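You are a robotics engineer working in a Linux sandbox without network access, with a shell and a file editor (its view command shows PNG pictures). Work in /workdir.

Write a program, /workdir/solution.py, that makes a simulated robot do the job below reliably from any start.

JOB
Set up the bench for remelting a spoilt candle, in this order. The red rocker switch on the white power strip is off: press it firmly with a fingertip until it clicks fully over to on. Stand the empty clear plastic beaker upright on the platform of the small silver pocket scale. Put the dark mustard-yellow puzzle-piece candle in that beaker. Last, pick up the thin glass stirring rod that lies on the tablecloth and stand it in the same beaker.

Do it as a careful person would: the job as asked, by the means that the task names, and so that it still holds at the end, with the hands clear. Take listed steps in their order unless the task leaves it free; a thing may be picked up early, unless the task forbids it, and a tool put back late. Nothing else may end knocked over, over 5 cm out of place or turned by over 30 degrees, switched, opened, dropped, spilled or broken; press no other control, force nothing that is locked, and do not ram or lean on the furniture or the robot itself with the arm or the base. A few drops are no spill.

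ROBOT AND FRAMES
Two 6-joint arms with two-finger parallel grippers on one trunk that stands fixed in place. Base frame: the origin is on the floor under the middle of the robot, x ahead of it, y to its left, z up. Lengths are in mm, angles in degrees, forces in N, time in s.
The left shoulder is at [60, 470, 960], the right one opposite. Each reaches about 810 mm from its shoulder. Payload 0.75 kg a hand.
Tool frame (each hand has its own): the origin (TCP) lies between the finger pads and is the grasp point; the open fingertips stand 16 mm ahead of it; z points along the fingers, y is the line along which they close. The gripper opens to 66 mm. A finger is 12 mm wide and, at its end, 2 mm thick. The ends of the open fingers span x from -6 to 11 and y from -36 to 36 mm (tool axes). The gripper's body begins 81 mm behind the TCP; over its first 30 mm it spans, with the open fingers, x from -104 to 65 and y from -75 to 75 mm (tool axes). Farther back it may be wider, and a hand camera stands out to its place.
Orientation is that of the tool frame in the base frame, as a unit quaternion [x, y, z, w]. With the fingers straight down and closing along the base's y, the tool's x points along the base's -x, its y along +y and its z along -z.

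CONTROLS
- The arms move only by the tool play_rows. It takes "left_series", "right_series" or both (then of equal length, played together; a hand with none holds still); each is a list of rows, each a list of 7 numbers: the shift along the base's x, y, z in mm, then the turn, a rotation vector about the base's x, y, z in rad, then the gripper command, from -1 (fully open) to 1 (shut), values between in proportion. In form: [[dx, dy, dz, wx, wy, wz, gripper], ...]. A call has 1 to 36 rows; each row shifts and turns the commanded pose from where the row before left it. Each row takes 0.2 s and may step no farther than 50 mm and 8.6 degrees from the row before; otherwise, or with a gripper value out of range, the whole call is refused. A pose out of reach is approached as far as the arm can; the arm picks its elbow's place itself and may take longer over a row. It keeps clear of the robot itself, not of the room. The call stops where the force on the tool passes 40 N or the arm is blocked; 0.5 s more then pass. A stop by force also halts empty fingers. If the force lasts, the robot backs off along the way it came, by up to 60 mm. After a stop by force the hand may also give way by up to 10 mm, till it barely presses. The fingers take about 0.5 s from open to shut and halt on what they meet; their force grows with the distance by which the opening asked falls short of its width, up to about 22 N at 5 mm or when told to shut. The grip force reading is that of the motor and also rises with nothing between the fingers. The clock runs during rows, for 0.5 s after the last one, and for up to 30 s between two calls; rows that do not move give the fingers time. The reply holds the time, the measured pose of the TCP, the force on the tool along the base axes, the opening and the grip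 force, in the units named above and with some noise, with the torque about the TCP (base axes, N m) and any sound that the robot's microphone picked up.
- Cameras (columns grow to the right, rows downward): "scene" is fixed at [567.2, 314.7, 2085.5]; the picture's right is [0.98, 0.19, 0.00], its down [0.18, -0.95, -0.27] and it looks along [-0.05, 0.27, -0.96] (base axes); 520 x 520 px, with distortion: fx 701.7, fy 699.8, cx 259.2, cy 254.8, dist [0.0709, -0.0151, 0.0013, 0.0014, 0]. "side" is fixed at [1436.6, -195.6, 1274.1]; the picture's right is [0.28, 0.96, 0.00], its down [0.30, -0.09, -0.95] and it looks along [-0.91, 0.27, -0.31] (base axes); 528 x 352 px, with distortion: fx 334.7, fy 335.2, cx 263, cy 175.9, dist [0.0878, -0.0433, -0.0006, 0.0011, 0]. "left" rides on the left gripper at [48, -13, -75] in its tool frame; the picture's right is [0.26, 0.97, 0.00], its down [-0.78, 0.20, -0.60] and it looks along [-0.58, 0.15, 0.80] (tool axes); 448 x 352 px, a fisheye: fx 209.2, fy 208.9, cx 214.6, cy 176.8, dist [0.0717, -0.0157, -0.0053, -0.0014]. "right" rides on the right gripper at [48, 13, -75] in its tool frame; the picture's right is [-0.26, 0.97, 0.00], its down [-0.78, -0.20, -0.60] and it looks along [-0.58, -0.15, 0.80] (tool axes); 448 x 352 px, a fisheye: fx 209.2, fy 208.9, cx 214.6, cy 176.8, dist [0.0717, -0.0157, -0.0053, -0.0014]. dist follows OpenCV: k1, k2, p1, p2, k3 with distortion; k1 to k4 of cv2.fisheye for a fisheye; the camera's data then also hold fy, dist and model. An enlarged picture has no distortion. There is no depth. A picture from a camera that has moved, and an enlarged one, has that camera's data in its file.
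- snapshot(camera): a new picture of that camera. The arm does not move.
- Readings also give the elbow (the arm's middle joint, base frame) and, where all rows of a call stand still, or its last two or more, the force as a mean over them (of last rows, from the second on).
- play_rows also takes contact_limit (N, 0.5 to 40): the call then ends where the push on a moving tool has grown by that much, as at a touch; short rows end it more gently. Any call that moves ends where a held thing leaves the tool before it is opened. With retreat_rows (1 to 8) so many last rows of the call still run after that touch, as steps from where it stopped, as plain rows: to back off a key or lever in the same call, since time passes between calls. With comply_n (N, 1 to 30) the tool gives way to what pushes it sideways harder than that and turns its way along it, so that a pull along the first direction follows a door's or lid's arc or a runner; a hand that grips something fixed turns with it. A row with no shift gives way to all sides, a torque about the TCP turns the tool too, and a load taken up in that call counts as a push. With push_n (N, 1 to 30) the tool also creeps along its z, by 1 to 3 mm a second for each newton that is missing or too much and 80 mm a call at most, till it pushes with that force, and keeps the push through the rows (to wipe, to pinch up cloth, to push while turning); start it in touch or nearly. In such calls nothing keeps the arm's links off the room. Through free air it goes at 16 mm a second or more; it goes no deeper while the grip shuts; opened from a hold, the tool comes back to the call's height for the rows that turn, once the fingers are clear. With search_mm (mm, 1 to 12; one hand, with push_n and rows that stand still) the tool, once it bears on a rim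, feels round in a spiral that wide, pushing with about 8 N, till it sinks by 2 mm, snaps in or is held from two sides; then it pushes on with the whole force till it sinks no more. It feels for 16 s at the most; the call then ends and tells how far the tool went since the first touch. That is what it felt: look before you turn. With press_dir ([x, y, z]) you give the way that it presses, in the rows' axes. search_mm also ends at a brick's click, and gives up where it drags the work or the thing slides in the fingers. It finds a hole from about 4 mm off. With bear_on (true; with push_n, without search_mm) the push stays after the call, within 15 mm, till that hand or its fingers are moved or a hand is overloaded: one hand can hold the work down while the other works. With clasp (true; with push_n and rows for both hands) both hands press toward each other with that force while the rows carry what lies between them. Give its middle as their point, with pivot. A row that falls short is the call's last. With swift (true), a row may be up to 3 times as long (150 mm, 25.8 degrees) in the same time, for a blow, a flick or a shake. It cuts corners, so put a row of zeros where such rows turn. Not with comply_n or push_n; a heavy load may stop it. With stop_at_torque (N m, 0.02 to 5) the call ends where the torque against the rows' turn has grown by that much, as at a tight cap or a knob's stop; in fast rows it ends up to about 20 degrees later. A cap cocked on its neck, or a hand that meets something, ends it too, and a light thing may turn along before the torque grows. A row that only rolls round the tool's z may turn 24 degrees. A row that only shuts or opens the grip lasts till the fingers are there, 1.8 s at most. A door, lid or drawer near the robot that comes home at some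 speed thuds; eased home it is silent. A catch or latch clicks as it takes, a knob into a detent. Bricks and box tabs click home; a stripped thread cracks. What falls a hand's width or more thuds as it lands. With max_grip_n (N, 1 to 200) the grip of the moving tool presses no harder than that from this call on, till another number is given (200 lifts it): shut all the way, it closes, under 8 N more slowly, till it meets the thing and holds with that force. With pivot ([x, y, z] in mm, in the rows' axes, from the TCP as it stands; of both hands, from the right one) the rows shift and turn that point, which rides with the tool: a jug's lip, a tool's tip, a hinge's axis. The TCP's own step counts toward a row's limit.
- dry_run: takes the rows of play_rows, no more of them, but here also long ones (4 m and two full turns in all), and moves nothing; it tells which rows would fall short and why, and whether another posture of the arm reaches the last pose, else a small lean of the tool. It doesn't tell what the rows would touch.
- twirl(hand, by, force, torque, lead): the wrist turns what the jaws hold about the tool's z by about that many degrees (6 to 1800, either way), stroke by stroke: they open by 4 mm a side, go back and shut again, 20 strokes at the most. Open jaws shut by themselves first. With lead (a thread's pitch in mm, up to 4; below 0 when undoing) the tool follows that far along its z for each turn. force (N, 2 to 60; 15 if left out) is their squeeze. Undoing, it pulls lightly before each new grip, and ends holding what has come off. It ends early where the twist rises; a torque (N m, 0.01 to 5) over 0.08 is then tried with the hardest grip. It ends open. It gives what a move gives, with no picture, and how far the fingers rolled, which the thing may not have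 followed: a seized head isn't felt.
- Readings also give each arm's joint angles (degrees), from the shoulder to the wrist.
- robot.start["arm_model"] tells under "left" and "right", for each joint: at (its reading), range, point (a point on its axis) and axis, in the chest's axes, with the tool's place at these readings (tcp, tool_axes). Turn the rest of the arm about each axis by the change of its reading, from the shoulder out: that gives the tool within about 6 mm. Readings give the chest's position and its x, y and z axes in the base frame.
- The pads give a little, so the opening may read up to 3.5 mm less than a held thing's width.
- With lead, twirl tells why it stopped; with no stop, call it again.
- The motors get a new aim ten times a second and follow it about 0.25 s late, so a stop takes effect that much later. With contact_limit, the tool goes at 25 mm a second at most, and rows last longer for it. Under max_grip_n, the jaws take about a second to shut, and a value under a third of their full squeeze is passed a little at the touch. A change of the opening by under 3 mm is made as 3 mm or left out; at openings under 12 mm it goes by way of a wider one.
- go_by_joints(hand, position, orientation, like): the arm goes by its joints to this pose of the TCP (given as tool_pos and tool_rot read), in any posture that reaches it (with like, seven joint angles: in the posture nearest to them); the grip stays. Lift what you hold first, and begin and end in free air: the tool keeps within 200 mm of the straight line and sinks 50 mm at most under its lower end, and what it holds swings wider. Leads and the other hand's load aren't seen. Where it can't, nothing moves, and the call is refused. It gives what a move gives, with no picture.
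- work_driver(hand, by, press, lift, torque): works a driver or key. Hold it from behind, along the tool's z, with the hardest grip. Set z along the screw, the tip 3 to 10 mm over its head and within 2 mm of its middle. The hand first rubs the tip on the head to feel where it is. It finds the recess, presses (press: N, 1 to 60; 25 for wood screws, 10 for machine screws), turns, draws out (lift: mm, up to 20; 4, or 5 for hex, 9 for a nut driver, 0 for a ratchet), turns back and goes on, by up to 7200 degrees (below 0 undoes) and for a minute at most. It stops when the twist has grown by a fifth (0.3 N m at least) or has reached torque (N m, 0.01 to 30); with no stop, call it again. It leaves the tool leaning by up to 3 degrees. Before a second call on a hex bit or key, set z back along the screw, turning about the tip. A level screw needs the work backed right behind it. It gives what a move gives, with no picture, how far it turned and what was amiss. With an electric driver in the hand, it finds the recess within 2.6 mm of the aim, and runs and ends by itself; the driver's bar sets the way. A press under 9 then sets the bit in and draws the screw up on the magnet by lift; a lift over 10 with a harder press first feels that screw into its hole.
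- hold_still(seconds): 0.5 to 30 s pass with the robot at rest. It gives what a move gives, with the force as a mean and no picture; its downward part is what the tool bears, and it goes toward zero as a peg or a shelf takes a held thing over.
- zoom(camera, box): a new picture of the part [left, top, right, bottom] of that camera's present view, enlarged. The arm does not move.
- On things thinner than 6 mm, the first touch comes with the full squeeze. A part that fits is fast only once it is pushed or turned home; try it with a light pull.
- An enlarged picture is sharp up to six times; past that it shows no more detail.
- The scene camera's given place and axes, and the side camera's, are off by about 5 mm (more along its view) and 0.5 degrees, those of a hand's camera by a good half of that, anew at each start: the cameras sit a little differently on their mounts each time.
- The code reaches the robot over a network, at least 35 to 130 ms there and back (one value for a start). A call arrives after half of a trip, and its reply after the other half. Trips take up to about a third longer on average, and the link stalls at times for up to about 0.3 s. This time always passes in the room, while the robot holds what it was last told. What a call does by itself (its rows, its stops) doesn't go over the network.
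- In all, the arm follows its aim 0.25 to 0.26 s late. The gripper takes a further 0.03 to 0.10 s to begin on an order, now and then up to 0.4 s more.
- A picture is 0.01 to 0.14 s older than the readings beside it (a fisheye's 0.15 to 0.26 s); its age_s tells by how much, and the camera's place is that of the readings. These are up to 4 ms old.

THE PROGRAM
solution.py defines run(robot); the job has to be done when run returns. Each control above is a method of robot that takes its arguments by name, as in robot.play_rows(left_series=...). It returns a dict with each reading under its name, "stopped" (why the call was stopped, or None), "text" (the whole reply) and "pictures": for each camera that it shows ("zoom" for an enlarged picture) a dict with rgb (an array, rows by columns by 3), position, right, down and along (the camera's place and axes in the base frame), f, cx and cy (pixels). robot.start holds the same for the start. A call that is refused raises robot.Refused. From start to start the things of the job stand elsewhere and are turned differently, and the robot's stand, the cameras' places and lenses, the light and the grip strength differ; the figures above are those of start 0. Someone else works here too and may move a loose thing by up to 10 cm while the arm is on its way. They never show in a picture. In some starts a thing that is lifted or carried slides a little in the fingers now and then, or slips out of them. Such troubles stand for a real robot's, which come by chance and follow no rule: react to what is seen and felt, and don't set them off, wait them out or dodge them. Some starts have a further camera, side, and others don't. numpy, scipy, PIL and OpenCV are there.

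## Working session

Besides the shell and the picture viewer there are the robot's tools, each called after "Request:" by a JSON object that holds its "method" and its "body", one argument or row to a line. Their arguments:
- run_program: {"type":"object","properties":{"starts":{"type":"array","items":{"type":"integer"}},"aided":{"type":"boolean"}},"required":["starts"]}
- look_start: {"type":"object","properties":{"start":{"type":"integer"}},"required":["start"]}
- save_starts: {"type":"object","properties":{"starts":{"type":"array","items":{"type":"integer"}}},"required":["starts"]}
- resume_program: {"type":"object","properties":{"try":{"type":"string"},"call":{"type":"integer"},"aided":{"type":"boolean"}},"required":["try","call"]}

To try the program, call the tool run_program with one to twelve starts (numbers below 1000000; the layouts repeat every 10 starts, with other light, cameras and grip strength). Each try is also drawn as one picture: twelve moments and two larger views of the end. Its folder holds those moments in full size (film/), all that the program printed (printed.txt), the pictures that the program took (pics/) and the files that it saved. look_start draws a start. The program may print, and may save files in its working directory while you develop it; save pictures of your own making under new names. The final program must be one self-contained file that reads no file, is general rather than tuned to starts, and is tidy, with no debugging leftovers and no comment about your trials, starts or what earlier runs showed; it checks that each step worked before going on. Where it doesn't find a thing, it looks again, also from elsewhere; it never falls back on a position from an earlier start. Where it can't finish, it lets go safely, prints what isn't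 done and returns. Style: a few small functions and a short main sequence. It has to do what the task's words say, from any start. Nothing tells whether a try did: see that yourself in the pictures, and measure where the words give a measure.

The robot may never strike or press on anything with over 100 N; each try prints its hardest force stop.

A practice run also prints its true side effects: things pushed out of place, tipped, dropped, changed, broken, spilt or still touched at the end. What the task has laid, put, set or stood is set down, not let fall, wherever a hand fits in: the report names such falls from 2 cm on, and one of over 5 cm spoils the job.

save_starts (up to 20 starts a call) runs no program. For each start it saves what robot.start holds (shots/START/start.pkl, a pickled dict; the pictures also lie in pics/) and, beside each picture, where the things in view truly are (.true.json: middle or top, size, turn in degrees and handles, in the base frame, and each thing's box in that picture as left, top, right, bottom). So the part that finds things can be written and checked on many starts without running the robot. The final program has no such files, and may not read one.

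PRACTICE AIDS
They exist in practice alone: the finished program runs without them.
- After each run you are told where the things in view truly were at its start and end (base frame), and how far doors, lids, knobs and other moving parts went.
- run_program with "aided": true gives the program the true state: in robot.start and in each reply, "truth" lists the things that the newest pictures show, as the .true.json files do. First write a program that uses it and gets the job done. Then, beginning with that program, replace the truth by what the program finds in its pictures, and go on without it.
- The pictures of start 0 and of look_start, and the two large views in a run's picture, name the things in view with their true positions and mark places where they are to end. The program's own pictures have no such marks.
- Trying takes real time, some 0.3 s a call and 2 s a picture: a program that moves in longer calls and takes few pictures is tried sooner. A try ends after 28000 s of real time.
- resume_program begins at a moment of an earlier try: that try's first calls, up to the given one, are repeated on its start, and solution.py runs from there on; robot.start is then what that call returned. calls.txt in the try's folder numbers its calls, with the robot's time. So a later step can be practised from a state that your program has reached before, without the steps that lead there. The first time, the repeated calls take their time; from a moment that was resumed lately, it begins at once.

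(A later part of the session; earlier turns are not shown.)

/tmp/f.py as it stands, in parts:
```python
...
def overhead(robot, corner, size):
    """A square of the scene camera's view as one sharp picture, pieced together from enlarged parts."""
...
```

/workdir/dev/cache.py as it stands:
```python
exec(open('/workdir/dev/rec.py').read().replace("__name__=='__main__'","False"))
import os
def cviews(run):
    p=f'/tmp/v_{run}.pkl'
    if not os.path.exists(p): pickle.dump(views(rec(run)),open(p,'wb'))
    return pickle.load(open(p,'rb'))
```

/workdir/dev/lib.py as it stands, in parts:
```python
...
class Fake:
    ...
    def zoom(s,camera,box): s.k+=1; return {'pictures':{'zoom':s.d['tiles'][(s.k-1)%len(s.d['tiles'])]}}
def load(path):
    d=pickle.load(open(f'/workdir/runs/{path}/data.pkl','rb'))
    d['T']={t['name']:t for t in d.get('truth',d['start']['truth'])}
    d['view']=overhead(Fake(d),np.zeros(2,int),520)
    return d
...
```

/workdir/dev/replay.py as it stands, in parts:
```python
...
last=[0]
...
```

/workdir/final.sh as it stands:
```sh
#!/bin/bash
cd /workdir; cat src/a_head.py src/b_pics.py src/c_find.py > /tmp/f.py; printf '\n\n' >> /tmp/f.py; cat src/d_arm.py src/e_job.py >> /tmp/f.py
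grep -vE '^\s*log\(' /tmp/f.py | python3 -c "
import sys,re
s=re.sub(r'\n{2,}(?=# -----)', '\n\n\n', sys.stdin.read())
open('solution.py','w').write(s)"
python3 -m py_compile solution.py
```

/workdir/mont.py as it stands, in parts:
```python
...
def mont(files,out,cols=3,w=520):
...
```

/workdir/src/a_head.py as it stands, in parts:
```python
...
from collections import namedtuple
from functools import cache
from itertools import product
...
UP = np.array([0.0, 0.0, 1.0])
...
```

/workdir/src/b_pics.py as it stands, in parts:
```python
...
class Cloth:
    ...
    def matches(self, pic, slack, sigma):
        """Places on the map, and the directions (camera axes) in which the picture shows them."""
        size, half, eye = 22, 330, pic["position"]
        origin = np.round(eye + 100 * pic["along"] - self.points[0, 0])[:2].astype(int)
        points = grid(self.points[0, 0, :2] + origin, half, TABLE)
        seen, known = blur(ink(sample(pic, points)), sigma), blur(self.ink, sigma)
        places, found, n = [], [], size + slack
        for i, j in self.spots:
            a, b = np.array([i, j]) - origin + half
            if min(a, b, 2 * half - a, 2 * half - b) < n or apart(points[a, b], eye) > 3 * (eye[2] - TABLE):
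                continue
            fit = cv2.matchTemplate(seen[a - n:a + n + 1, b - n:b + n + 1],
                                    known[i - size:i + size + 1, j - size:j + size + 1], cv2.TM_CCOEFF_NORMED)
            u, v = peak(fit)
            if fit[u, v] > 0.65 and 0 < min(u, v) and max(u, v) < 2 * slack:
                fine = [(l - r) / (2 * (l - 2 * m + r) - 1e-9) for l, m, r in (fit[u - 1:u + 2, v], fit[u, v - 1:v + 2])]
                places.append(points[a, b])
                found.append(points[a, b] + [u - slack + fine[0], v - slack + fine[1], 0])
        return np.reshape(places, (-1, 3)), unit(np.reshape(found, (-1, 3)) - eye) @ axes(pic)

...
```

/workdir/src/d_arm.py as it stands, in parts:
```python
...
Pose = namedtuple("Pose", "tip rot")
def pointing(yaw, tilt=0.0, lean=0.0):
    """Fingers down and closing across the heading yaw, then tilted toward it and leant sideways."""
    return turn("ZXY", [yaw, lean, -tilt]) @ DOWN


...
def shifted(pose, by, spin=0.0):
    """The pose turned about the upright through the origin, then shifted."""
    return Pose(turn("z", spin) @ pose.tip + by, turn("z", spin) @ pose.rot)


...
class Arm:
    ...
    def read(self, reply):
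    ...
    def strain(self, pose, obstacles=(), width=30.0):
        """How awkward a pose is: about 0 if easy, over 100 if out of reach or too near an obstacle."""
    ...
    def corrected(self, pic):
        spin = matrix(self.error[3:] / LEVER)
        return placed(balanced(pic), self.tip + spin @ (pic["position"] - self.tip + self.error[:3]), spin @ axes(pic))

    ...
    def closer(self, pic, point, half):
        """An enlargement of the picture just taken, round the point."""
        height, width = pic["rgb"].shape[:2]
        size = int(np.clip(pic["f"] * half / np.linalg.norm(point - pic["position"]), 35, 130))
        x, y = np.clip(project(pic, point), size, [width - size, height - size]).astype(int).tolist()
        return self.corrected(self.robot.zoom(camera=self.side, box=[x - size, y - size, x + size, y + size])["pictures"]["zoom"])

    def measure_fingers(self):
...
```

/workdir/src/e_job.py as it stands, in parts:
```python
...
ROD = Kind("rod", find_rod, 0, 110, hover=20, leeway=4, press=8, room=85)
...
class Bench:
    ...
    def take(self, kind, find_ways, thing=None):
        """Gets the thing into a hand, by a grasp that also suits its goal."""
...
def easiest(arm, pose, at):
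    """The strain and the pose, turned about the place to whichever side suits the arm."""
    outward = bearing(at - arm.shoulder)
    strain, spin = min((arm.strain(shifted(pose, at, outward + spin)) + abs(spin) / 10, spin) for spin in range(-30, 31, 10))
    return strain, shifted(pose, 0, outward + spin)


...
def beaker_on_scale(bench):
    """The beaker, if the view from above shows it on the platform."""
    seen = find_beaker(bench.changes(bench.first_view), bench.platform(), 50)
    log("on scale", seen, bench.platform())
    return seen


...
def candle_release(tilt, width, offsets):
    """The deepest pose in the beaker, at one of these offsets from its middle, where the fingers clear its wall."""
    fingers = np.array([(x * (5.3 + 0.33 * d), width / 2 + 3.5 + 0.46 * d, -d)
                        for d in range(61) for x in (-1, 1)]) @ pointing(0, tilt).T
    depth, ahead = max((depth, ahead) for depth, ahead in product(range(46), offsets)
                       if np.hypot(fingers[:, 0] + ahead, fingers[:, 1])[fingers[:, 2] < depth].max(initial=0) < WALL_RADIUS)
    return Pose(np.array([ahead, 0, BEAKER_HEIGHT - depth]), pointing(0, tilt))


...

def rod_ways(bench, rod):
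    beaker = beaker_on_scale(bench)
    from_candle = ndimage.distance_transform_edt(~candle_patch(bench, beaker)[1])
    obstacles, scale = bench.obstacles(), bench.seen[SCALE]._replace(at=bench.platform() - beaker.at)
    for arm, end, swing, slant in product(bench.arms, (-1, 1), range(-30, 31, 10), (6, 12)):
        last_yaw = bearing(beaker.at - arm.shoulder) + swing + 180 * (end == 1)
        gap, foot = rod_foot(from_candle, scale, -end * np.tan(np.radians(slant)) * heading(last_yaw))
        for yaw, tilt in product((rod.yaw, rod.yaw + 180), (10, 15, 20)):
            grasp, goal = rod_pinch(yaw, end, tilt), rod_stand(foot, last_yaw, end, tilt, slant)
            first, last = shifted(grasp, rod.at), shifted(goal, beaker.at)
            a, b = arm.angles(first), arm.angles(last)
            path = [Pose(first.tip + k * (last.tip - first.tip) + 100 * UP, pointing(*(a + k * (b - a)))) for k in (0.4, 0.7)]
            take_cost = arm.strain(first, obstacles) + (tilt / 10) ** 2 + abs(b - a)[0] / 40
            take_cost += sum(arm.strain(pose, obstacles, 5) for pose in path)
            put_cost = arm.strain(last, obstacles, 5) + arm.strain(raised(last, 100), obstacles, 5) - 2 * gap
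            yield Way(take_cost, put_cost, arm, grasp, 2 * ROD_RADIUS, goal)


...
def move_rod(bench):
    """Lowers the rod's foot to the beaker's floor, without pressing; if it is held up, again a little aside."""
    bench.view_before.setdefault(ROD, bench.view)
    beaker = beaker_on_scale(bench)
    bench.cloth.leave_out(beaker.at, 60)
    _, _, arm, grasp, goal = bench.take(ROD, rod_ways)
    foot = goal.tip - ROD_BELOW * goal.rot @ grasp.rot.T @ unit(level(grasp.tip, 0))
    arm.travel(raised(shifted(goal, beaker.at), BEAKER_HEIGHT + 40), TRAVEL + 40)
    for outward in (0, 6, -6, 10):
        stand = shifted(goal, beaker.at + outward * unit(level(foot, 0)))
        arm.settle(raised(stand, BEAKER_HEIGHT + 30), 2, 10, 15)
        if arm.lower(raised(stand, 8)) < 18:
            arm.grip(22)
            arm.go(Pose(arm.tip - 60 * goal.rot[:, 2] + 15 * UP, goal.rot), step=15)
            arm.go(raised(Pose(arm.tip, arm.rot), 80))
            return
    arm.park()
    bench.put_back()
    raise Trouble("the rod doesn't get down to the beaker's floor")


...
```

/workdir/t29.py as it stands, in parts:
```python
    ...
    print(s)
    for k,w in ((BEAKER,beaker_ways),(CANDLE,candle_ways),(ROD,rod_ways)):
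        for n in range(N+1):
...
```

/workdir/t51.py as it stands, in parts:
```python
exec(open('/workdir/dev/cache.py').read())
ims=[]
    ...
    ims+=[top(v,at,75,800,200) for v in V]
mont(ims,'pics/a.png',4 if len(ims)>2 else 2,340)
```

```bash
cd /workdir && python3 - <<'EOF'
def sub(p,*pairs):
    s=open(p).read()
    for a,b in pairs:
        assert s.count(a)==1,(p,a,s.count(a)); s=s.replace(a,b)
    open(p,'w').write(s)
sub('src/a_head.py',("from functools import cache","from functools import cache, partial"))
sub('src/b_pics.py',('''                fine = [(l - r) / (2 * (l - 2 * m + r) - 1e-9) for l, m, r in (fit[u - 1:u + 2, v], fit[u, v - 1:v + 2])]
''','''                fine = [(low - high) / (2 * (low - 2 * top + high) - 1e-9)
                        for low, top, high in (fit[u - 1:u + 2, v], fit[u, v - 1:v + 2])]
'''))
sub('src/d_arm.py',('''        return self.corrected(self.robot.zoom(camera=self.side, box=[x - size, y - size, x + size, y + size])["pictures"]["zoom"])
''','''        reply = self.robot.zoom(camera=self.side, box=[x - size, y - size, x + size, y + size])
        return self.corrected(reply["pictures"]["zoom"])
'''))
sub('src/e_job.py',('''    strain, spin = min((arm.strain(shifted(pose, at, outward + spin)) + abs(spin) / 10, spin) for spin in range(-30, 31, 10))
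''','''    strain, spin = min((arm.strain(shifted(pose, at, outward + spin)) + abs(spin) / 10, spin)
                       for spin in range(-30, 31, 10))
'''),('''    fingers = np.array([(x * (5.3 + 0.33 * d), width / 2 + 3.5 + 0.46 * d, -d)
                        for d in range(61) for x in (-1, 1)]) @ pointing(0, tilt).T
''','''    x, y, z = pointing(0, tilt) @ np.transpose([(side * (5.3 + 0.33 * d), width / 2 + 3.5 + 0.46 * d, -d)
                                                for d in range(61) for side in (-1, 1)])
'''),("np.hypot(fingers[:, 0] + ahead, fingers[:, 1])[fingers[:, 2] < depth]","np.hypot(x + ahead, y)[z < depth]"),
('''            path = [Pose(first.tip + k * (last.tip - first.tip) + 100 * UP, pointing(*(a + k * (b - a)))) for k in (0.4, 0.7)]
''','''            path = [Pose(first.tip + k * (last.tip - first.tip) + 100 * UP, pointing(*(a + k * (b - a))))
                    for k in (0.4, 0.7)]
'''),('''def rod_ways(bench, rod):
    beaker = beaker_on_scale(bench)
''','''def rod_ways(beaker, bench, rod):
'''),("bench.take(ROD, rod_ways)","bench.take(ROD, partial(rod_ways, beaker))"))
sub('t29.py',("(ROD,rod_ways)","(ROD,partial(rod_ways,sc))"))
EOF
./build.sh; python3 dev/replay.py 027_start172 solution.py 2>&1 | grep -E "Done|diverged|Error|end"; ./final.sh; awk 'length>120{print FNR": "$0}' solution.py; python3 dev/replay.py 027_start173 solution.py 2>&1 | grep -E "Done|diverged|Error|end|rod is"
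```

```text
Done.
end 489
the rod is no longer seen where it was
the rod is no longer seen where it was
Done.
end 552
```

Request:
{"method": "run_program", "body": {
  "starts": [200,201,202,203,204,205]
}}

```text
start 200: the program ran to its end; ended at 250 s after 228 calls; force stops 0; side effects: none; picture: runs/028_start200/film.png
truly, at the start (base frame, mm): power strip switch middle [464.0, 836.0, 790.0], turned to -12.0 degrees (shut -12.0, open 12.0); plastic beaker middle [734.0, 498.0, 805.0], turned -144.0 degrees; scale platform top [625.0, 653.0, 777.0], turned -45.0 degrees; puzzle piece candle middle [616.0, 418.0, 782.0], turned 100.0 degrees; glass stirring rod middle [491.0, 463.0, 762.0], turned -45.0 degrees; wax beaker top [734.0, 498.0, 764.0], turned -144.0 degrees; scale power key middle [570.0, 618.0, 775.0], slid to -0.0 (shut 0.0, open 2.0); tare key middle [590.0, 598.0, 775.0], slid to -0.0 (shut 0.0, open 2.0)
truly, at the end (base frame, mm): power strip switch middle [464.0, 836.0, 790.0], turned to 12.0 degrees (shut -12.0, open 12.0); plastic beaker middle [625.0, 658.0, 822.0], turned -116.0 degrees; scale platform top [625.0, 653.0, 777.0], turned -45.0 degrees; puzzle piece candle middle [630.0, 662.0, 804.0], turned -163.0 degrees; glass stirring rod middle [642.0, 671.0, 851.0], turned -36.0 degrees; wax beaker top [625.0, 658.0, 781.0], turned -116.0 degrees
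truly, parts that move: power strip switch turns from -12 (shut) to 12 (open) degrees: -12 at the start, -12 to 12 on the way, 12 at the end; scale power key slides from 0 (shut) to 2 (open) mm: -0 at the start, -0 to -0 on the way, -0 at the end; tare key slides from 0 (shut) to 2 (open) mm: -0 at the start, -0 to -0 on the way, -0 at the end; heat dial turns from 0 (shut) to 180 (open) degrees: 0 at the start, 0 to 0 on the way, 0 at the end
Done.

start 201: the program ran to its end; ended at 303 s after 282 calls; force stops 0; side effects: none; picture: runs/028_start201/film.png
truly, at the start (base frame, mm): power strip switch middle [519.0, 263.0, 790.0], turned to -12.0 degrees (shut -12.0, open 12.0); plastic beaker middle [398.0, -105.0, 805.0], turned -34.0 degrees; scale platform top [504.0, 20.0, 777.0], turned -90.0 degrees; puzzle piece candle middle [312.0, -108.0, 782.0], turned 60.0 degrees; glass stirring rod middle [275.0, -20.0, 762.0], turned -90.0 degrees; wax beaker top [398.0, -105.0, 764.0], turned -34.0 degrees; tare key middle [440.0, 6.0, 775.0], slid to -0.0 (shut 0.0, open 2.0); scale power key middle [440.0, 34.0, 775.0], slid to -0.0 (shut 0.0, open 2.0); pocket scale middle [480.0, 20.0, 768.0], turned -90.0 degrees; paper tissue middle [573.0, -187.0, 762.0], its own corners [[595.0, -142.0, 760.0], [591.0, -141.0, 761.0], [590.0, -141.0, 761.0], [594.0, -143.0, 762.0]], 29% lying open; paper tissue middle [574.0, -202.0, 765.0], its own corners [[588.0, -154.0, 762.0], [584.0, -153.0, 762.0], [584.0, -154.0, 763.0], [588.0, -155.0, 764.0]], 28% lying open; paper tissue middle [581.0, -213.0, 767.0], its own corners [[585.0, -164.0, 766.0], [581.0, -164.0, 766.0], [581.0, -164.0, 767.0], [585.0, -164.0, 767.0]], 29% lying open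; wicked tealight tin middle [675.0, -167.0, 770.0], turned 126.0 degrees; wood slice coaster middle [664.0, -51.0, 765.0], turned -50.0 degrees; hot plate cord middle [538.0, 207.0, 749.0]
truly, at the end (base frame, mm): power strip switch middle [519.0, 263.0, 790.0], turned to 12.0 degrees (shut -12.0, open 12.0); plastic beaker middle [506.0, 20.0, 822.0], turned 15.0 degrees; scale platform top [504.0, 20.0, 777.0], turned -90.0 degrees; puzzle piece candle middle [501.0, 25.0, 803.0], turned 133.0 degrees; glass stirring rod middle [501.0, 40.0, 850.0], turned -34.0 degrees; wax beaker top [506.0, 20.0, 781.0], turned 15.0 degrees
truly, parts that move: power strip switch turns from -12 (shut) to 12 (open) degrees: -12 at the start, -12 to 12 on the way, 12 at the end; tare key slides from 0 (shut) to 2 (open) mm: -0 at the start, -0 to -0 on the way, -0 at the end; scale power key slides from 0 (shut) to 2 (open) mm: -0 at the start, -0 to -0 on the way, -0 at the end; heat dial turns from 0 (shut) to 180 (open) degrees: 0 at the start, 0 to 0 on the way, 0 at the end
the right arm was stopped (stopped in row 3 (right hand): the held thing left the tool; the commanded pose is now the measured one)
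Done.

start 202: the program ran to its end; ended at 240 s after 210 calls; force stops 0; side effects: none; picture: runs/028_start202/film.png
truly, at the start (base frame, mm): power strip switch middle [519.0, 263.0, 790.0], turned to -12.0 degrees (shut -12.0, open 12.0); plastic beaker middle [473.0, -116.0, 805.0], turned 112.0 degrees; scale platform top [504.0, 20.0, 777.0], turned -90.0 degrees; puzzle piece candle middle [352.0, 81.0, 782.0], turned 2.0 degrees; glass stirring rod middle [275.0, -20.0, 762.0], turned -90.0 degrees; wax beaker top [473.0, -116.0, 764.0], turned 112.0 degrees; tare key middle [440.0, 6.0, 775.0], slid to -0.0 (shut 0.0, open 2.0); scale power key middle [440.0, 34.0, 775.0], slid to -0.0 (shut 0.0, open 2.0); pocket scale middle [480.0, 20.0, 768.0], turned -90.0 degrees; hot plate cord middle [538.0, 207.0, 749.0]; power strip middle [563.0, 263.0, 774.0], turned -90.0 degrees; hot plate plug middle [600.0, 263.0, 790.0], turned -90.0 degrees
truly, at the end (base frame, mm): power strip switch middle [519.0, 262.0, 790.0], turned to 12.0 degrees (shut -12.0, open 12.0); plastic beaker middle [507.0, 24.0, 822.0], turned 93.0 degrees; scale platform top [504.0, 20.0, 777.0], turned -90.0 degrees; puzzle piece candle middle [513.0, 24.0, 804.0], turned 132.0 degrees; glass stirring rod middle [525.0, 25.0, 849.0], turned -73.0 degrees; wax beaker top [507.0, 24.0, 781.0], turned 93.0 degrees
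truly, parts that move: power strip switch turns from -12 (shut) to 12 (open) degrees: -12 at the start, -12 to 12 on the way, 12 at the end; tare key slides from 0 (shut) to 2 (open) mm: -0 at the start, -0 to -0 on the way, -0 at the end; scale power key slides from 0 (shut) to 2 (open) mm: -0 at the start, -0 to -0 on the way, -0 at the end; heat dial turns from 0 (shut) to 180 (open) degrees: 0 at the start, 0 to 0 on the way, 0 at the end
Done.

start 203: the program ran to its end; ended at 201 s after 194 calls; force stops 0; side effects: none; picture: runs/028_start203/film.png
truly, at the start (base frame, mm): power strip switch middle [519.0, 263.0, 790.0], turned to -12.0 degrees (shut -12.0, open 12.0); plastic beaker middle [474.0, -96.0, 805.0], turned -159.0 degrees; scale platform top [504.0, 20.0, 777.0], turned -90.0 degrees; puzzle piece candle middle [454.0, -178.0, 782.0], turned 109.0 degrees; glass stirring rod middle [275.0, -20.0, 762.0], turned -90.0 degrees; wax beaker top [474.0, -96.0, 764.0], turned -159.0 degrees; tare key middle [440.0, 6.0, 775.0], slid to -0.0 (shut 0.0, open 2.0); scale power key middle [440.0, 34.0, 775.0], slid to -0.0 (shut 0.0, open 2.0); pocket scale middle [480.0, 20.0, 768.0], turned -90.0 degrees; paper tissue middle [573.0, -187.0, 762.0], its own corners [[595.0, -142.0, 760.0], [591.0, -141.0, 761.0], [590.0, -141.0, 761.0], [594.0, -143.0, 762.0]], 29% lying open
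truly, at the end (base frame, mm): power strip switch middle [519.0, 263.0, 790.0], turned to 12.0 degrees (shut -12.0, open 12.0); plastic beaker middle [503.0, 20.0, 822.0], turned -135.0 degrees; scale platform top [504.0, 20.0, 777.0], turned -90.0 degrees; puzzle piece candle middle [503.0, 16.0, 804.0], turned -137.0 degrees; glass stirring rod middle [518.0, 30.0, 849.0], turned -61.0 degrees; wax beaker top [503.0, 20.0, 781.0], turned -135.0 degrees
truly, parts that move: power strip switch turns from -12 (shut) to 12 (open) degrees: -12 at the start, -12 to 12 on the way, 12 at the end; tare key slides from 0 (shut) to 2 (open) mm: -0 at the start, -0 to -0 on the way, -0 at the end; scale power key slides from 0 (shut) to 2 (open) mm: -0 at the start, -0 to -0 on the way, -0 at the end; heat dial turns from 0 (shut) to 180 (open) degrees: 0 at the start, 0 to 0 on the way, 0 at the end
Done.

start 204: the program ran to its end; ended at 203 s after 192 calls; force stops 0; side effects: none; picture: runs/028_start204/film.png
truly, at the start (base frame, mm): power strip switch middle [519.0, 263.0, 790.0], turned to -12.0 degrees (shut -12.0, open 12.0); plastic beaker middle [450.0, -156.0, 805.0], turned -129.0 degrees; scale platform top [504.0, 20.0, 777.0], turned -90.0 degrees; puzzle piece candle middle [319.0, -70.0, 782.0], turned -105.0 degrees; glass stirring rod middle [275.0, -20.0, 762.0], turned -90.0 degrees; wax beaker top [450.0, -156.0, 764.0], turned -129.0 degrees; scale power key middle [440.0, 34.0, 775.0], slid to -0.0 (shut 0.0, open 2.0); tare key middle [440.0, 6.0, 775.0], slid to -0.0 (shut 0.0, open 2.0); pocket scale middle [480.0, 20.0, 768.0], turned -90.0 degrees; hot plate cord middle [538.0, 207.0, 749.0]; power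 strip middle [563.0, 263.0, 774.0], turned -90.0 degrees
truly, at the end (base frame, mm): power strip switch middle [519.0, 263.0, 790.0], turned to 12.0 degrees (shut -12.0, open 12.0); plastic beaker middle [508.0, 22.0, 822.0], turned -91.0 degrees; scale platform top [504.0, 20.0, 777.0], turned -90.0 degrees; puzzle piece candle middle [509.0, 21.0, 803.0], turned -45.0 degrees; glass stirring rod middle [531.0, 37.0, 858.0], turned -68.0 degrees; wax beaker top [508.0, 22.0, 781.0], turned -91.0 degrees
truly, parts that move: power strip switch turns from -12 (shut) to 12 (open) degrees: -12 at the start, -12 to 12 on the way, 12 at the end; scale power key slides from 0 (shut) to 2 (open) mm: -0 at the start, -0 to -0 on the way, -0 at the end; tare key slides from 0 (shut) to 2 (open) mm: -0 at the start, -0 to -0 on the way, -0 at the end; heat dial turns from 0 (shut) to 180 (open) degrees: 0 at the start, 0 to 0 on the way, 0 at the end
Done.

start 205: the program ran to its end; ended at 206 s after 188 calls; force stops 0; side effects: none; picture: runs/028_start205/film.png
truly, at the start (base frame, mm): power strip switch middle [569.0, 413.0, 790.0], turned to -12.0 degrees (shut -12.0, open 12.0); plastic beaker middle [509.0, -64.0, 805.0], turned -18.0 degrees; scale platform top [554.0, 170.0, 777.0], turned -90.0 degrees; puzzle piece candle middle [330.0, 39.0, 782.0], turned 142.0 degrees; glass stirring rod middle [325.0, 130.0, 762.0], turned -90.0 degrees; wax beaker top [509.0, -64.0, 764.0], turned -18.0 degrees; tare key middle [490.0, 156.0, 775.0], slid to -0.0 (shut 0.0, open 2.0); scale power key middle [490.0, 184.0, 775.0], slid to -0.0 (shut 0.0, open 2.0); pocket scale middle [530.0, 170.0, 768.0], turned -90.0 degrees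; paper tissue middle [624.0, -52.0, 765.0], its own corners [[638.0, -4.0, 762.0], [634.0, -4.0, 762.0], [634.0, -4.0, 763.0], [638.0, -5.0, 764.0]], 28% lying open; paper tissue middle [623.0, -37.0, 762.0], its own corners [[645.0, 8.0, 760.0], [641.0, 9.0, 761.0], [640.0, 9.0, 761.0], [644.0, 7.0, 762.0]], 29% lying open; paper tissue middle [631.0, -64.0, 767.0], its own corners [[635.0, -14.0, 766.0], [631.0, -14.0, 766.0], [631.0, -14.0, 767.0], [635.0, -15.0, 767.0]], 29% lying open
truly, at the end (base frame, mm): power strip switch middle [569.0, 412.0, 790.0], turned to 12.0 degrees (shut -12.0, open 12.0); plastic beaker middle [560.0, 164.0, 822.0], turned 45.0 degrees; scale platform top [554.0, 170.0, 777.0], turned -90.0 degrees; puzzle piece candle middle [565.0, 159.0, 803.0], turned 150.0 degrees; glass stirring rod middle [579.0, 172.0, 850.0], turned -76.0 degrees; wax beaker top [560.0, 164.0, 781.0], turned 45.0 degrees
truly, parts that move: power strip switch turns from -12 (shut) to 12 (open) degrees: -12 at the start, -12 to 12 on the way, 12 at the end; tare key slides from 0 (shut) to 2 (open) mm: -0 at the start, -0 to -0 on the way, -0 at the end; scale power key slides from 0 (shut) to 2 (open) mm: -0 at the start, -0 to -0 on the way, -0 at the end; heat dial turns from 0 (shut) to 180 (open) degrees: 0 at the start, 0 to 0 on the way, 0 at the end
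Done.
```

Request:
{"method": "run_program", "body": {
  "starts": [206,207,208,209,210,211]
}}

```text
start 206: the program ran to its end; ended at 209 s after 193 calls; force stops 0; side effects: none; picture: runs/029_start206/film.png
truly, at the start (base frame, mm): power strip switch middle [569.0, 413.0, 790.0], turned to -12.0 degrees (shut -12.0, open 12.0); plastic beaker middle [429.0, 30.0, 805.0], turned -148.0 degrees; scale platform top [554.0, 170.0, 777.0], turned -90.0 degrees; puzzle piece candle middle [407.0, -51.0, 782.0], turned -165.0 degrees; glass stirring rod middle [325.0, 130.0, 762.0], turned -90.0 degrees; wax beaker top [429.0, 30.0, 764.0], turned -148.0 degrees; tare key middle [490.0, 156.0, 775.0], slid to -0.0 (shut 0.0, open 2.0); scale power key middle [490.0, 184.0, 775.0], slid to -0.0 (shut 0.0, open 2.0); paper tissue middle [624.0, -52.0, 765.0], its own corners [[638.0, -4.0, 762.0], [634.0, -3.0, 762.0], [634.0, -4.0, 763.0], [638.0, -5.0, 764.0]], 28% lying open; paper tissue middle [623.0, -37.0, 762.0], its own corners [[645.0, 8.0, 760.0], [641.0, 9.0, 761.0], [640.0, 9.0, 761.0], [644.0, 7.0, 762.0]], 29% lying open; paper tissue middle [631.0, -63.0, 767.0], its own corners [[635.0, -14.0, 766.0], [631.0, -14.0, 766.0], [631.0, -14.0, 767.0], [635.0, -14.0, 767.0]], 29% lying open; pocket scale middle [530.0, 170.0, 768.0], turned -90.0 degrees
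truly, at the end (base frame, mm): power strip switch middle [569.0, 413.0, 790.0], turned to 12.0 degrees (shut -12.0, open 12.0); plastic beaker middle [557.0, 167.0, 822.0], turned -131.0 degrees; scale platform top [554.0, 170.0, 777.0], turned -90.0 degrees; puzzle piece candle middle [554.0, 170.0, 803.0], turned 147.0 degrees; glass stirring rod middle [583.0, 177.0, 858.0], turned -87.0 degrees; wax beaker top [557.0, 167.0, 781.0], turned -131.0 degrees
truly, parts that move: power strip switch turns from -12 (shut) to 12 (open) degrees: -12 at the start, -12 to 12 on the way, 12 at the end; tare key slides from 0 (shut) to 2 (open) mm: -0 at the start, -0 to -0 on the way, -0 at the end; scale power key slides from 0 (shut) to 2 (open) mm: -0 at the start, -0 to -0 on the way, -0 at the end; heat dial turns from 0 (shut) to 180 (open) degrees: 0 at the start, 0 to 0 on the way, 0 at the end
Done.

start 207: the program ran to its end; ended at 210 s after 191 calls; force stops 0; side effects: none; picture: runs/029_start207/film.png
truly, at the start (base frame, mm): power strip switch middle [519.0, 313.0, 790.0], turned to -12.0 degrees (shut -12.0, open 12.0); plastic beaker middle [430.0, -68.0, 805.0], turned 41.0 degrees; scale platform top [504.0, 70.0, 777.0], turned -90.0 degrees; puzzle piece candle middle [413.0, 121.0, 782.0], turned 175.0 degrees; glass stirring rod middle [275.0, 30.0, 762.0], turned -90.0 degrees; wax beaker top [430.0, -68.0, 764.0], turned 41.0 degrees; tare key middle [440.0, 56.0, 775.0], slid to -0.0 (shut 0.0, open 2.0); scale power key middle [440.0, 84.0, 775.0], slid to -0.0 (shut 0.0, open 2.0); power strip middle [563.0, 313.0, 774.0], turned -90.0 degrees; pocket scale middle [480.0, 70.0, 768.0], turned -90.0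 degrees; hot plate plug middle [600.0, 313.0, 790.0], turned -90.0 degrees; hot plate cord middle [538.0, 257.0, 749.0]; empty tealight tin middle [650.0, 396.0, 855.0], turned -90.0 degrees; empty tealight tin middle [649.0, 428.0, 870.0], turned -107.0 degrees; empty tealight tin middle [675.0, 356.0, 868.0], turned -93.0 degrees; paper tissue middle [573.0, -137.0, 762.0], its own corners [[595.0, -92.0, 760.0], [591.0, -91.0, 761.0], [590.0, -91.0, 761.0], [594.0, -93.0, 762.0]], 29% lying open
truly, at the end (base frame, mm): power strip switch middle [519.0, 313.0, 790.0], turned to 12.0 degrees (shut -12.0, open 12.0); plastic beaker middle [500.0, 67.0, 822.0], turned 68.0 degrees; scale platform top [504.0, 70.0, 777.0], turned -90.0 degrees; puzzle piece candle middle [501.0, 65.0, 803.0], turned 141.0 degrees; glass stirring rod middle [518.0, 60.0, 849.0], turned -109.0 degrees; wax beaker top [500.0, 67.0, 781.0], turned 68.0 degrees
truly, parts that move: power strip switch turns from -12 (shut) to 12 (open) degrees: -12 at the start, -12 to 12 on the way, 12 at the end; tare key slides from 0 (shut) to 2 (open) mm: -0 at the start, -0 to -0 on the way, -0 at the end; scale power key slides from 0 (shut) to 2 (open) mm: -0 at the start, -0 to -0 on the way, -0 at the end; heat dial turns from 0 (shut) to 180 (open) degrees: 0 at the start, 0 to 0 on the way, 0 at the end
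Done.

start 208: the program ran to its end; ended at 205 s after 188 calls; force stops 0; side effects: none; picture: runs/029_start208/film.png
truly, at the start (base frame, mm): power strip switch middle [519.0, 313.0, 790.0], turned to -12.0 degrees (shut -12.0, open 12.0); plastic beaker middle [447.0, -80.0, 805.0], turned -80.0 degrees; scale platform top [504.0, 70.0, 777.0], turned -90.0 degrees; puzzle piece candle middle [364.0, -68.0, 782.0], turned -173.0 degrees; glass stirring rod middle [275.0, 30.0, 762.0], turned -90.0 degrees; wax beaker top [447.0, -80.0, 764.0], turned -80.0 degrees; tare key middle [440.0, 56.0, 775.0], slid to -0.0 (shut 0.0, open 2.0); scale power key middle [440.0, 84.0, 775.0], slid to -0.0 (shut 0.0, open 2.0); power strip middle [563.0, 313.0, 774.0], turned -90.0 degrees; hot plate cord middle [538.0, 257.0, 749.0]; hot plate plug middle [600.0, 313.0, 790.0], turned -90.0 degrees; pocket scale middle [480.0, 70.0, 768.0], turned -90.0 degrees; empty tealight tin middle [663.0, 352.0, 847.0], turned -74.0 degrees; empty tealight tin middle [653.0, 372.0, 840.0], turned -91.0 degrees; paper tissue middle [573.0, -137.0, 762.0], its own corners [[595.0, -92.0, 760.0], [591.0, -91.0, 761.0], [590.0, -91.0, 761.0], [594.0, -93.0, 762.0]], 29% lying open; empty tealight tin middle [650.0, 396.0, 855.0], turned -90.0 degrees
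truly, at the end (base frame, mm): power strip switch middle [519.0, 313.0, 790.0], turned to 12.0 degrees (shut -12.0, open 12.0); plastic beaker middle [501.0, 65.0, 822.0], turned -62.0 degrees; scale platform top [504.0, 70.0, 777.0], turned -90.0 degrees; puzzle piece candle middle [498.0, 66.0, 803.0], turned 140.0 degrees; glass stirring rod middle [520.0, 62.0, 849.0], turned -102.0 degrees; wax beaker top [501.0, 65.0, 781.0], turned -62.0 degrees
truly, parts that move: power strip switch turns from -12 (shut) to 12 (open) degrees: -12 at the start, -12 to 12 on the way, 12 at the end; tare key slides from 0 (shut) to 2 (open) mm: -0 at the start, -0 to -0 on the way, -0 at the end; scale power key slides from 0 (shut) to 2 (open) mm: -0 at the start, -0 to -0 on the way, -0 at the end; heat dial turns from 0 (shut) to 180 (open) degrees: 0 at the start, 0 to 0 on the way, 0 at the end
Done.

start 209: the program ran to its end; ended at 193 s after 190 calls; force stops 0; side effects: none; picture: runs/029_start209/film.png
truly, at the start (base frame, mm): power strip switch middle [569.0, 413.0, 790.0], turned to -12.0 degrees (shut -12.0, open 12.0); plastic beaker middle [451.0, -29.0, 805.0], turned -170.0 degrees; scale platform top [554.0, 170.0, 777.0], turned -90.0 degrees; puzzle piece candle middle [379.0, 196.0, 782.0], turned -137.0 degrees; glass stirring rod middle [325.0, 130.0, 762.0], turned -90.0 degrees; wax beaker top [451.0, -29.0, 764.0], turned -170.0 degrees; tare key middle [490.0, 156.0, 775.0], slid to -0.0 (shut 0.0, open 2.0); scale power key middle [490.0, 184.0, 775.0], slid to -0.0 (shut 0.0, open 2.0); pocket scale middle [530.0, 170.0, 768.0], turned -90.0 degrees; paper tissue middle [624.0, -52.0, 765.0], its own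 corners [[638.0, -4.0, 762.0], [634.0, -4.0, 762.0], [634.0, -4.0, 763.0], [638.0, -5.0, 764.0]], 28% lying open; paper tissue middle [623.0, -37.0, 762.0], its own corners [[645.0, 8.0, 760.0], [641.0, 9.0, 761.0], [640.0, 9.0, 761.0], [644.0, 7.0, 762.0]], 29% lying open; paper tissue middle [631.0, -64.0, 767.0], its own corners [[635.0, -14.0, 766.0], [631.0, -14.0, 766.0], [631.0, -14.0, 767.0], [635.0, -15.0, 767.0]], 29% lying open
truly, at the end (base frame, mm): power strip switch middle [569.0, 412.0, 790.0], turned to 12.0 degrees (shut -12.0, open 12.0); plastic beaker middle [555.0, 166.0, 822.0], turned -139.0 degrees; scale platform top [554.0, 170.0, 777.0], turned -90.0 degrees; puzzle piece candle middle [556.0, 158.0, 803.0], turned 147.0 degrees; glass stirring rod middle [538.0, 171.0, 848.0], turned -91.0 degrees; wax beaker top [555.0, 166.0, 781.0], turned -139.0 degrees
truly, parts that move: power strip switch turns from -12 (shut) to 12 (open) degrees: -12 at the start, -12 to 12 on the way, 12 at the end; tare key slides from 0 (shut) to 2 (open) mm: -0 at the start, -0 to -0 on the way, -0 at the end; scale power key slides from 0 (shut) to 2 (open) mm: -0 at the start, -0 to -0 on the way, -0 at the end; heat dial turns from 0 (shut) to 180 (open) degrees: 0 at the start, 0 to 0 on the way, 0 at the end
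Done.

start 210: the program ran to its end; ended at 203 s after 196 calls; force stops 0; side effects: none; picture: runs/029_start210/film.png
truly, at the start (base frame, mm): power strip switch middle [464.0, 836.0, 790.0], turned to -12.0 degrees (shut -12.0, open 12.0); plastic beaker middle [734.0, 498.0, 805.0], turned -144.0 degrees; scale platform top [625.0, 653.0, 777.0], turned -45.0 degrees; puzzle piece candle middle [616.0, 418.0, 782.0], turned 100.0 degrees; glass stirring rod middle [491.0, 463.0, 762.0], turned -45.0 degrees; wax beaker top [734.0, 498.0, 764.0], turned -144.0 degrees
truly, at the end (base frame, mm): power strip switch middle [464.0, 836.0, 790.0], turned to 12.0 degrees (shut -12.0, open 12.0); plastic beaker middle [628.0, 655.0, 822.0], turned -130.0 degrees; scale platform top [625.0, 653.0, 777.0], turned -45.0 degrees; puzzle piece candle middle [632.0, 648.0, 787.0], turned -129.0 degrees; glass stirring rod middle [637.0, 674.0, 850.0], turned -67.0 degrees; wax beaker top [628.0, 655.0, 781.0], turned -130.0 degrees
truly, parts that move: power strip switch turns from -12 (shut) to 12 (open) degrees: -12 at the start, -12 to 12 on the way, 12 at the end; tare key slides from 0 (shut) to 2 (open) mm: -0 at the start, -0 to -0 on the way, -0 at the end; scale power key slides from 0 (shut) to 2 (open) mm: -0 at the start, -0 to -0 on the way, -0 at the end; heat dial turns from 0 (shut) to 180 (open) degrees: 0 at the start, 0 to 0 on the way, 0 at the end
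Done.

start 211: the program ran to its end; ended at 261 s after 247 calls; force stops 0; side effects: none; picture: runs/029_start211/film.png
truly, at the start (base frame, mm): power strip switch middle [519.0, 263.0, 790.0], turned to -12.0 degrees (shut -12.0, open 12.0); plastic beaker middle [398.0, -105.0, 805.0], turned -34.0 degrees; scale platform top [504.0, 20.0, 777.0], turned -90.0 degrees; puzzle piece candle middle [312.0, -108.0, 782.0], turned 60.0 degrees; glass stirring rod middle [275.0, -20.0, 762.0], turned -90.0 degrees; wax beaker top [398.0, -105.0, 764.0], turned -34.0 degrees; tare key middle [440.0, 6.0, 775.0], slid to -0.0 (shut 0.0, open 2.0); scale power key middle [440.0, 34.0, 775.0], slid to -0.0 (shut 0.0, open 2.0); pocket scale middle [480.0, 20.0, 768.0], turned -90.0 degrees; paper tissue middle [573.0, -187.0, 762.0], its own corners [[595.0, -142.0, 760.0], [591.0, -141.0, 761.0], [590.0, -141.0, 761.0], [594.0, -143.0, 762.0]], 29% lying open; paper tissue middle [574.0, -202.0, 765.0], its own corners [[588.0, -154.0, 762.0], [584.0, -153.0, 762.0], [584.0, -154.0, 763.0], [588.0, -155.0, 764.0]], 28% lying open; paper tissue middle [581.0, -213.0, 767.0], its own corners [[585.0, -164.0, 766.0], [581.0, -164.0, 766.0], [581.0, -164.0, 767.0], [585.0, -164.0, 767.0]], 29% lying open; wood slice coaster middle [664.0, -51.0, 765.0], turned -50.0 degrees; wicked tealight tin middle [675.0, -167.0, 770.0], turned 126.0 degrees; hot plate cord middle [538.0, 207.0, 749.0]; power strip middle [563.0, 263.0, 774.0], turned -90.0 degrees
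truly, at the end (base frame, mm): power strip switch middle [519.0, 263.0, 790.0], turned to 12.0 degrees (shut -12.0, open 12.0); plastic beaker middle [505.0, 20.0, 822.0], turned -19.0 degrees; scale platform top [504.0, 20.0, 777.0], turned -90.0 degrees; puzzle piece candle middle [505.0, 17.0, 803.0], turned 132.0 degrees; glass stirring rod middle [497.0, 37.0, 849.0], turned -30.0 degrees; wax beaker top [505.0, 20.0, 781.0], turned -19.0 degrees
truly, parts that move: power strip switch turns from -12 (shut) to 12 (open) degrees: -12 at the start, -12 to 12 on the way, 12 at the end; tare key slides from 0 (shut) to 2 (open) mm: -0 at the start, -0 to -0 on the way, -0 at the end; scale power key slides from 0 (shut) to 2 (open) mm: -0 at the start, -0 to -0 on the way, -0 at the end; heat dial turns from 0 (shut) to 180 (open) degrees: 0 at the start, 0 to 0 on the way, 0 at the end
Done.
```

View /workdir/runs/028_start201/film.png

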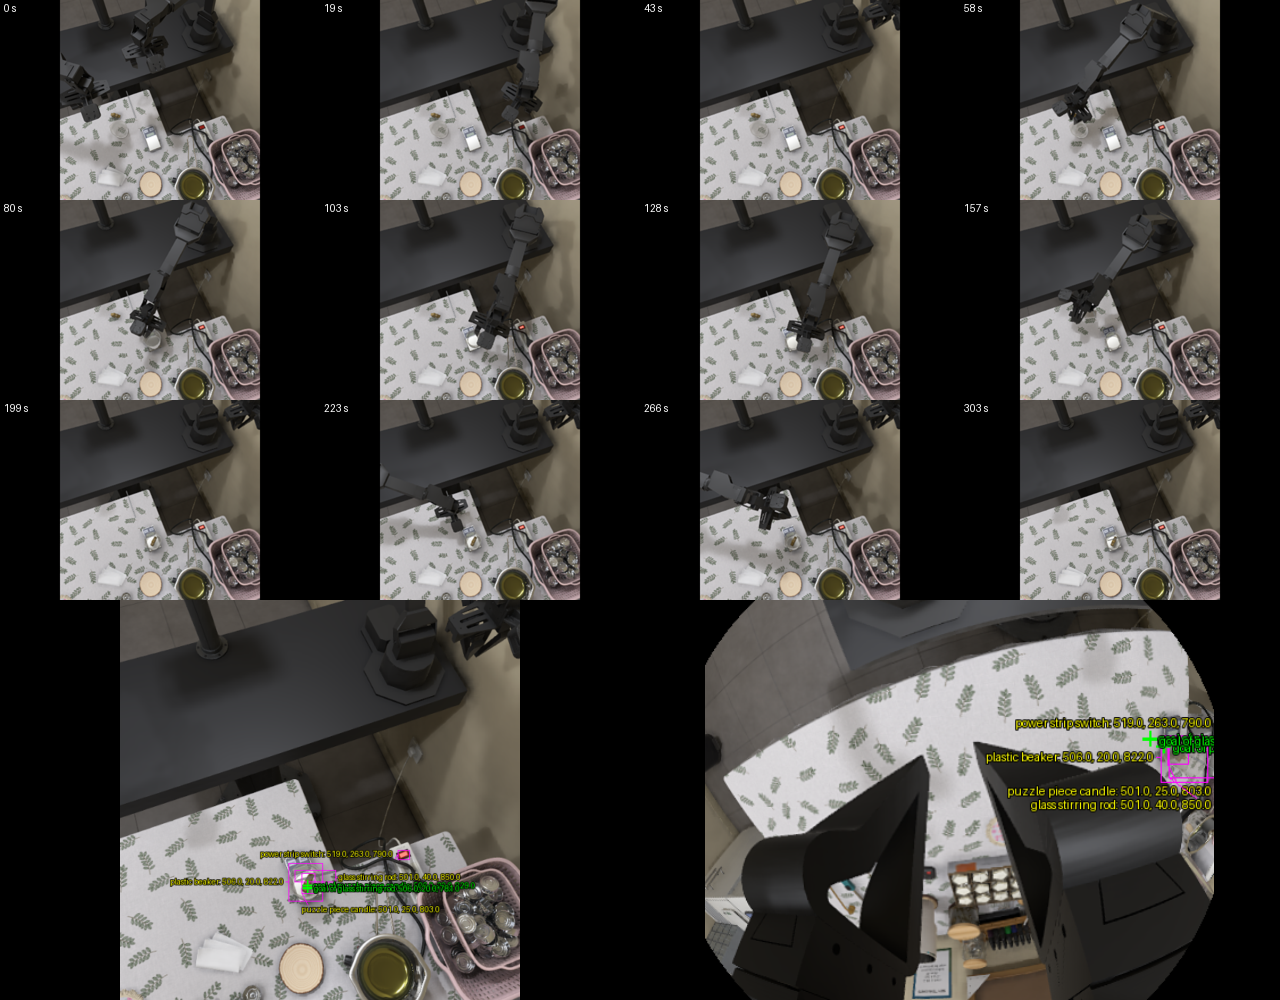

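```bash
cd /workdir && cat > t52.py <<'EOF'
exec(open('/workdir/dev/cache.py').read())
import json
PL={0:(625,653),1:(504,20),2:(504,20),3:(504,20),4:(504,20),5:(554,170),6:(554,170),9:(554,170),7:(504,70),8:(504,70)}
def rd(f):
    d={k:(np.array(v) if isinstance(v,list) else v) for k,v in json.load(open(f[:-4]+'.json')).items()}; d['rgb']=cv2.imread(f)[...,::-1]; return d
ims=[]
for pat in sys.argv[1:]:
  for d in sorted(glob.glob('runs/'+pat)):
    n=int(d.split('start')[1]); F=sorted(glob.glob(d+'/pics/*.png'))[-10:]
    v=overhead(Fake(dict(scene=rd(F[0]),tiles=[rd(f) for f in F[1:]])),np.zeros(2,int),520)
    im=top(v,PL[n%10],90,820,130); cv2.putText(im,str(n),(3,18),0,0.7,(0,0,255),2); ims.append(im)
mont(ims,'pics/a.png',6,220)
EOF
python3 t52.py '028_*' '029_*' 2>&1 | tail -3; grep -n -i -B3 -A1 "left the tool" runs/028_start201/calls.txt | cut -c1-200 | head
```

```text
(no output)
```

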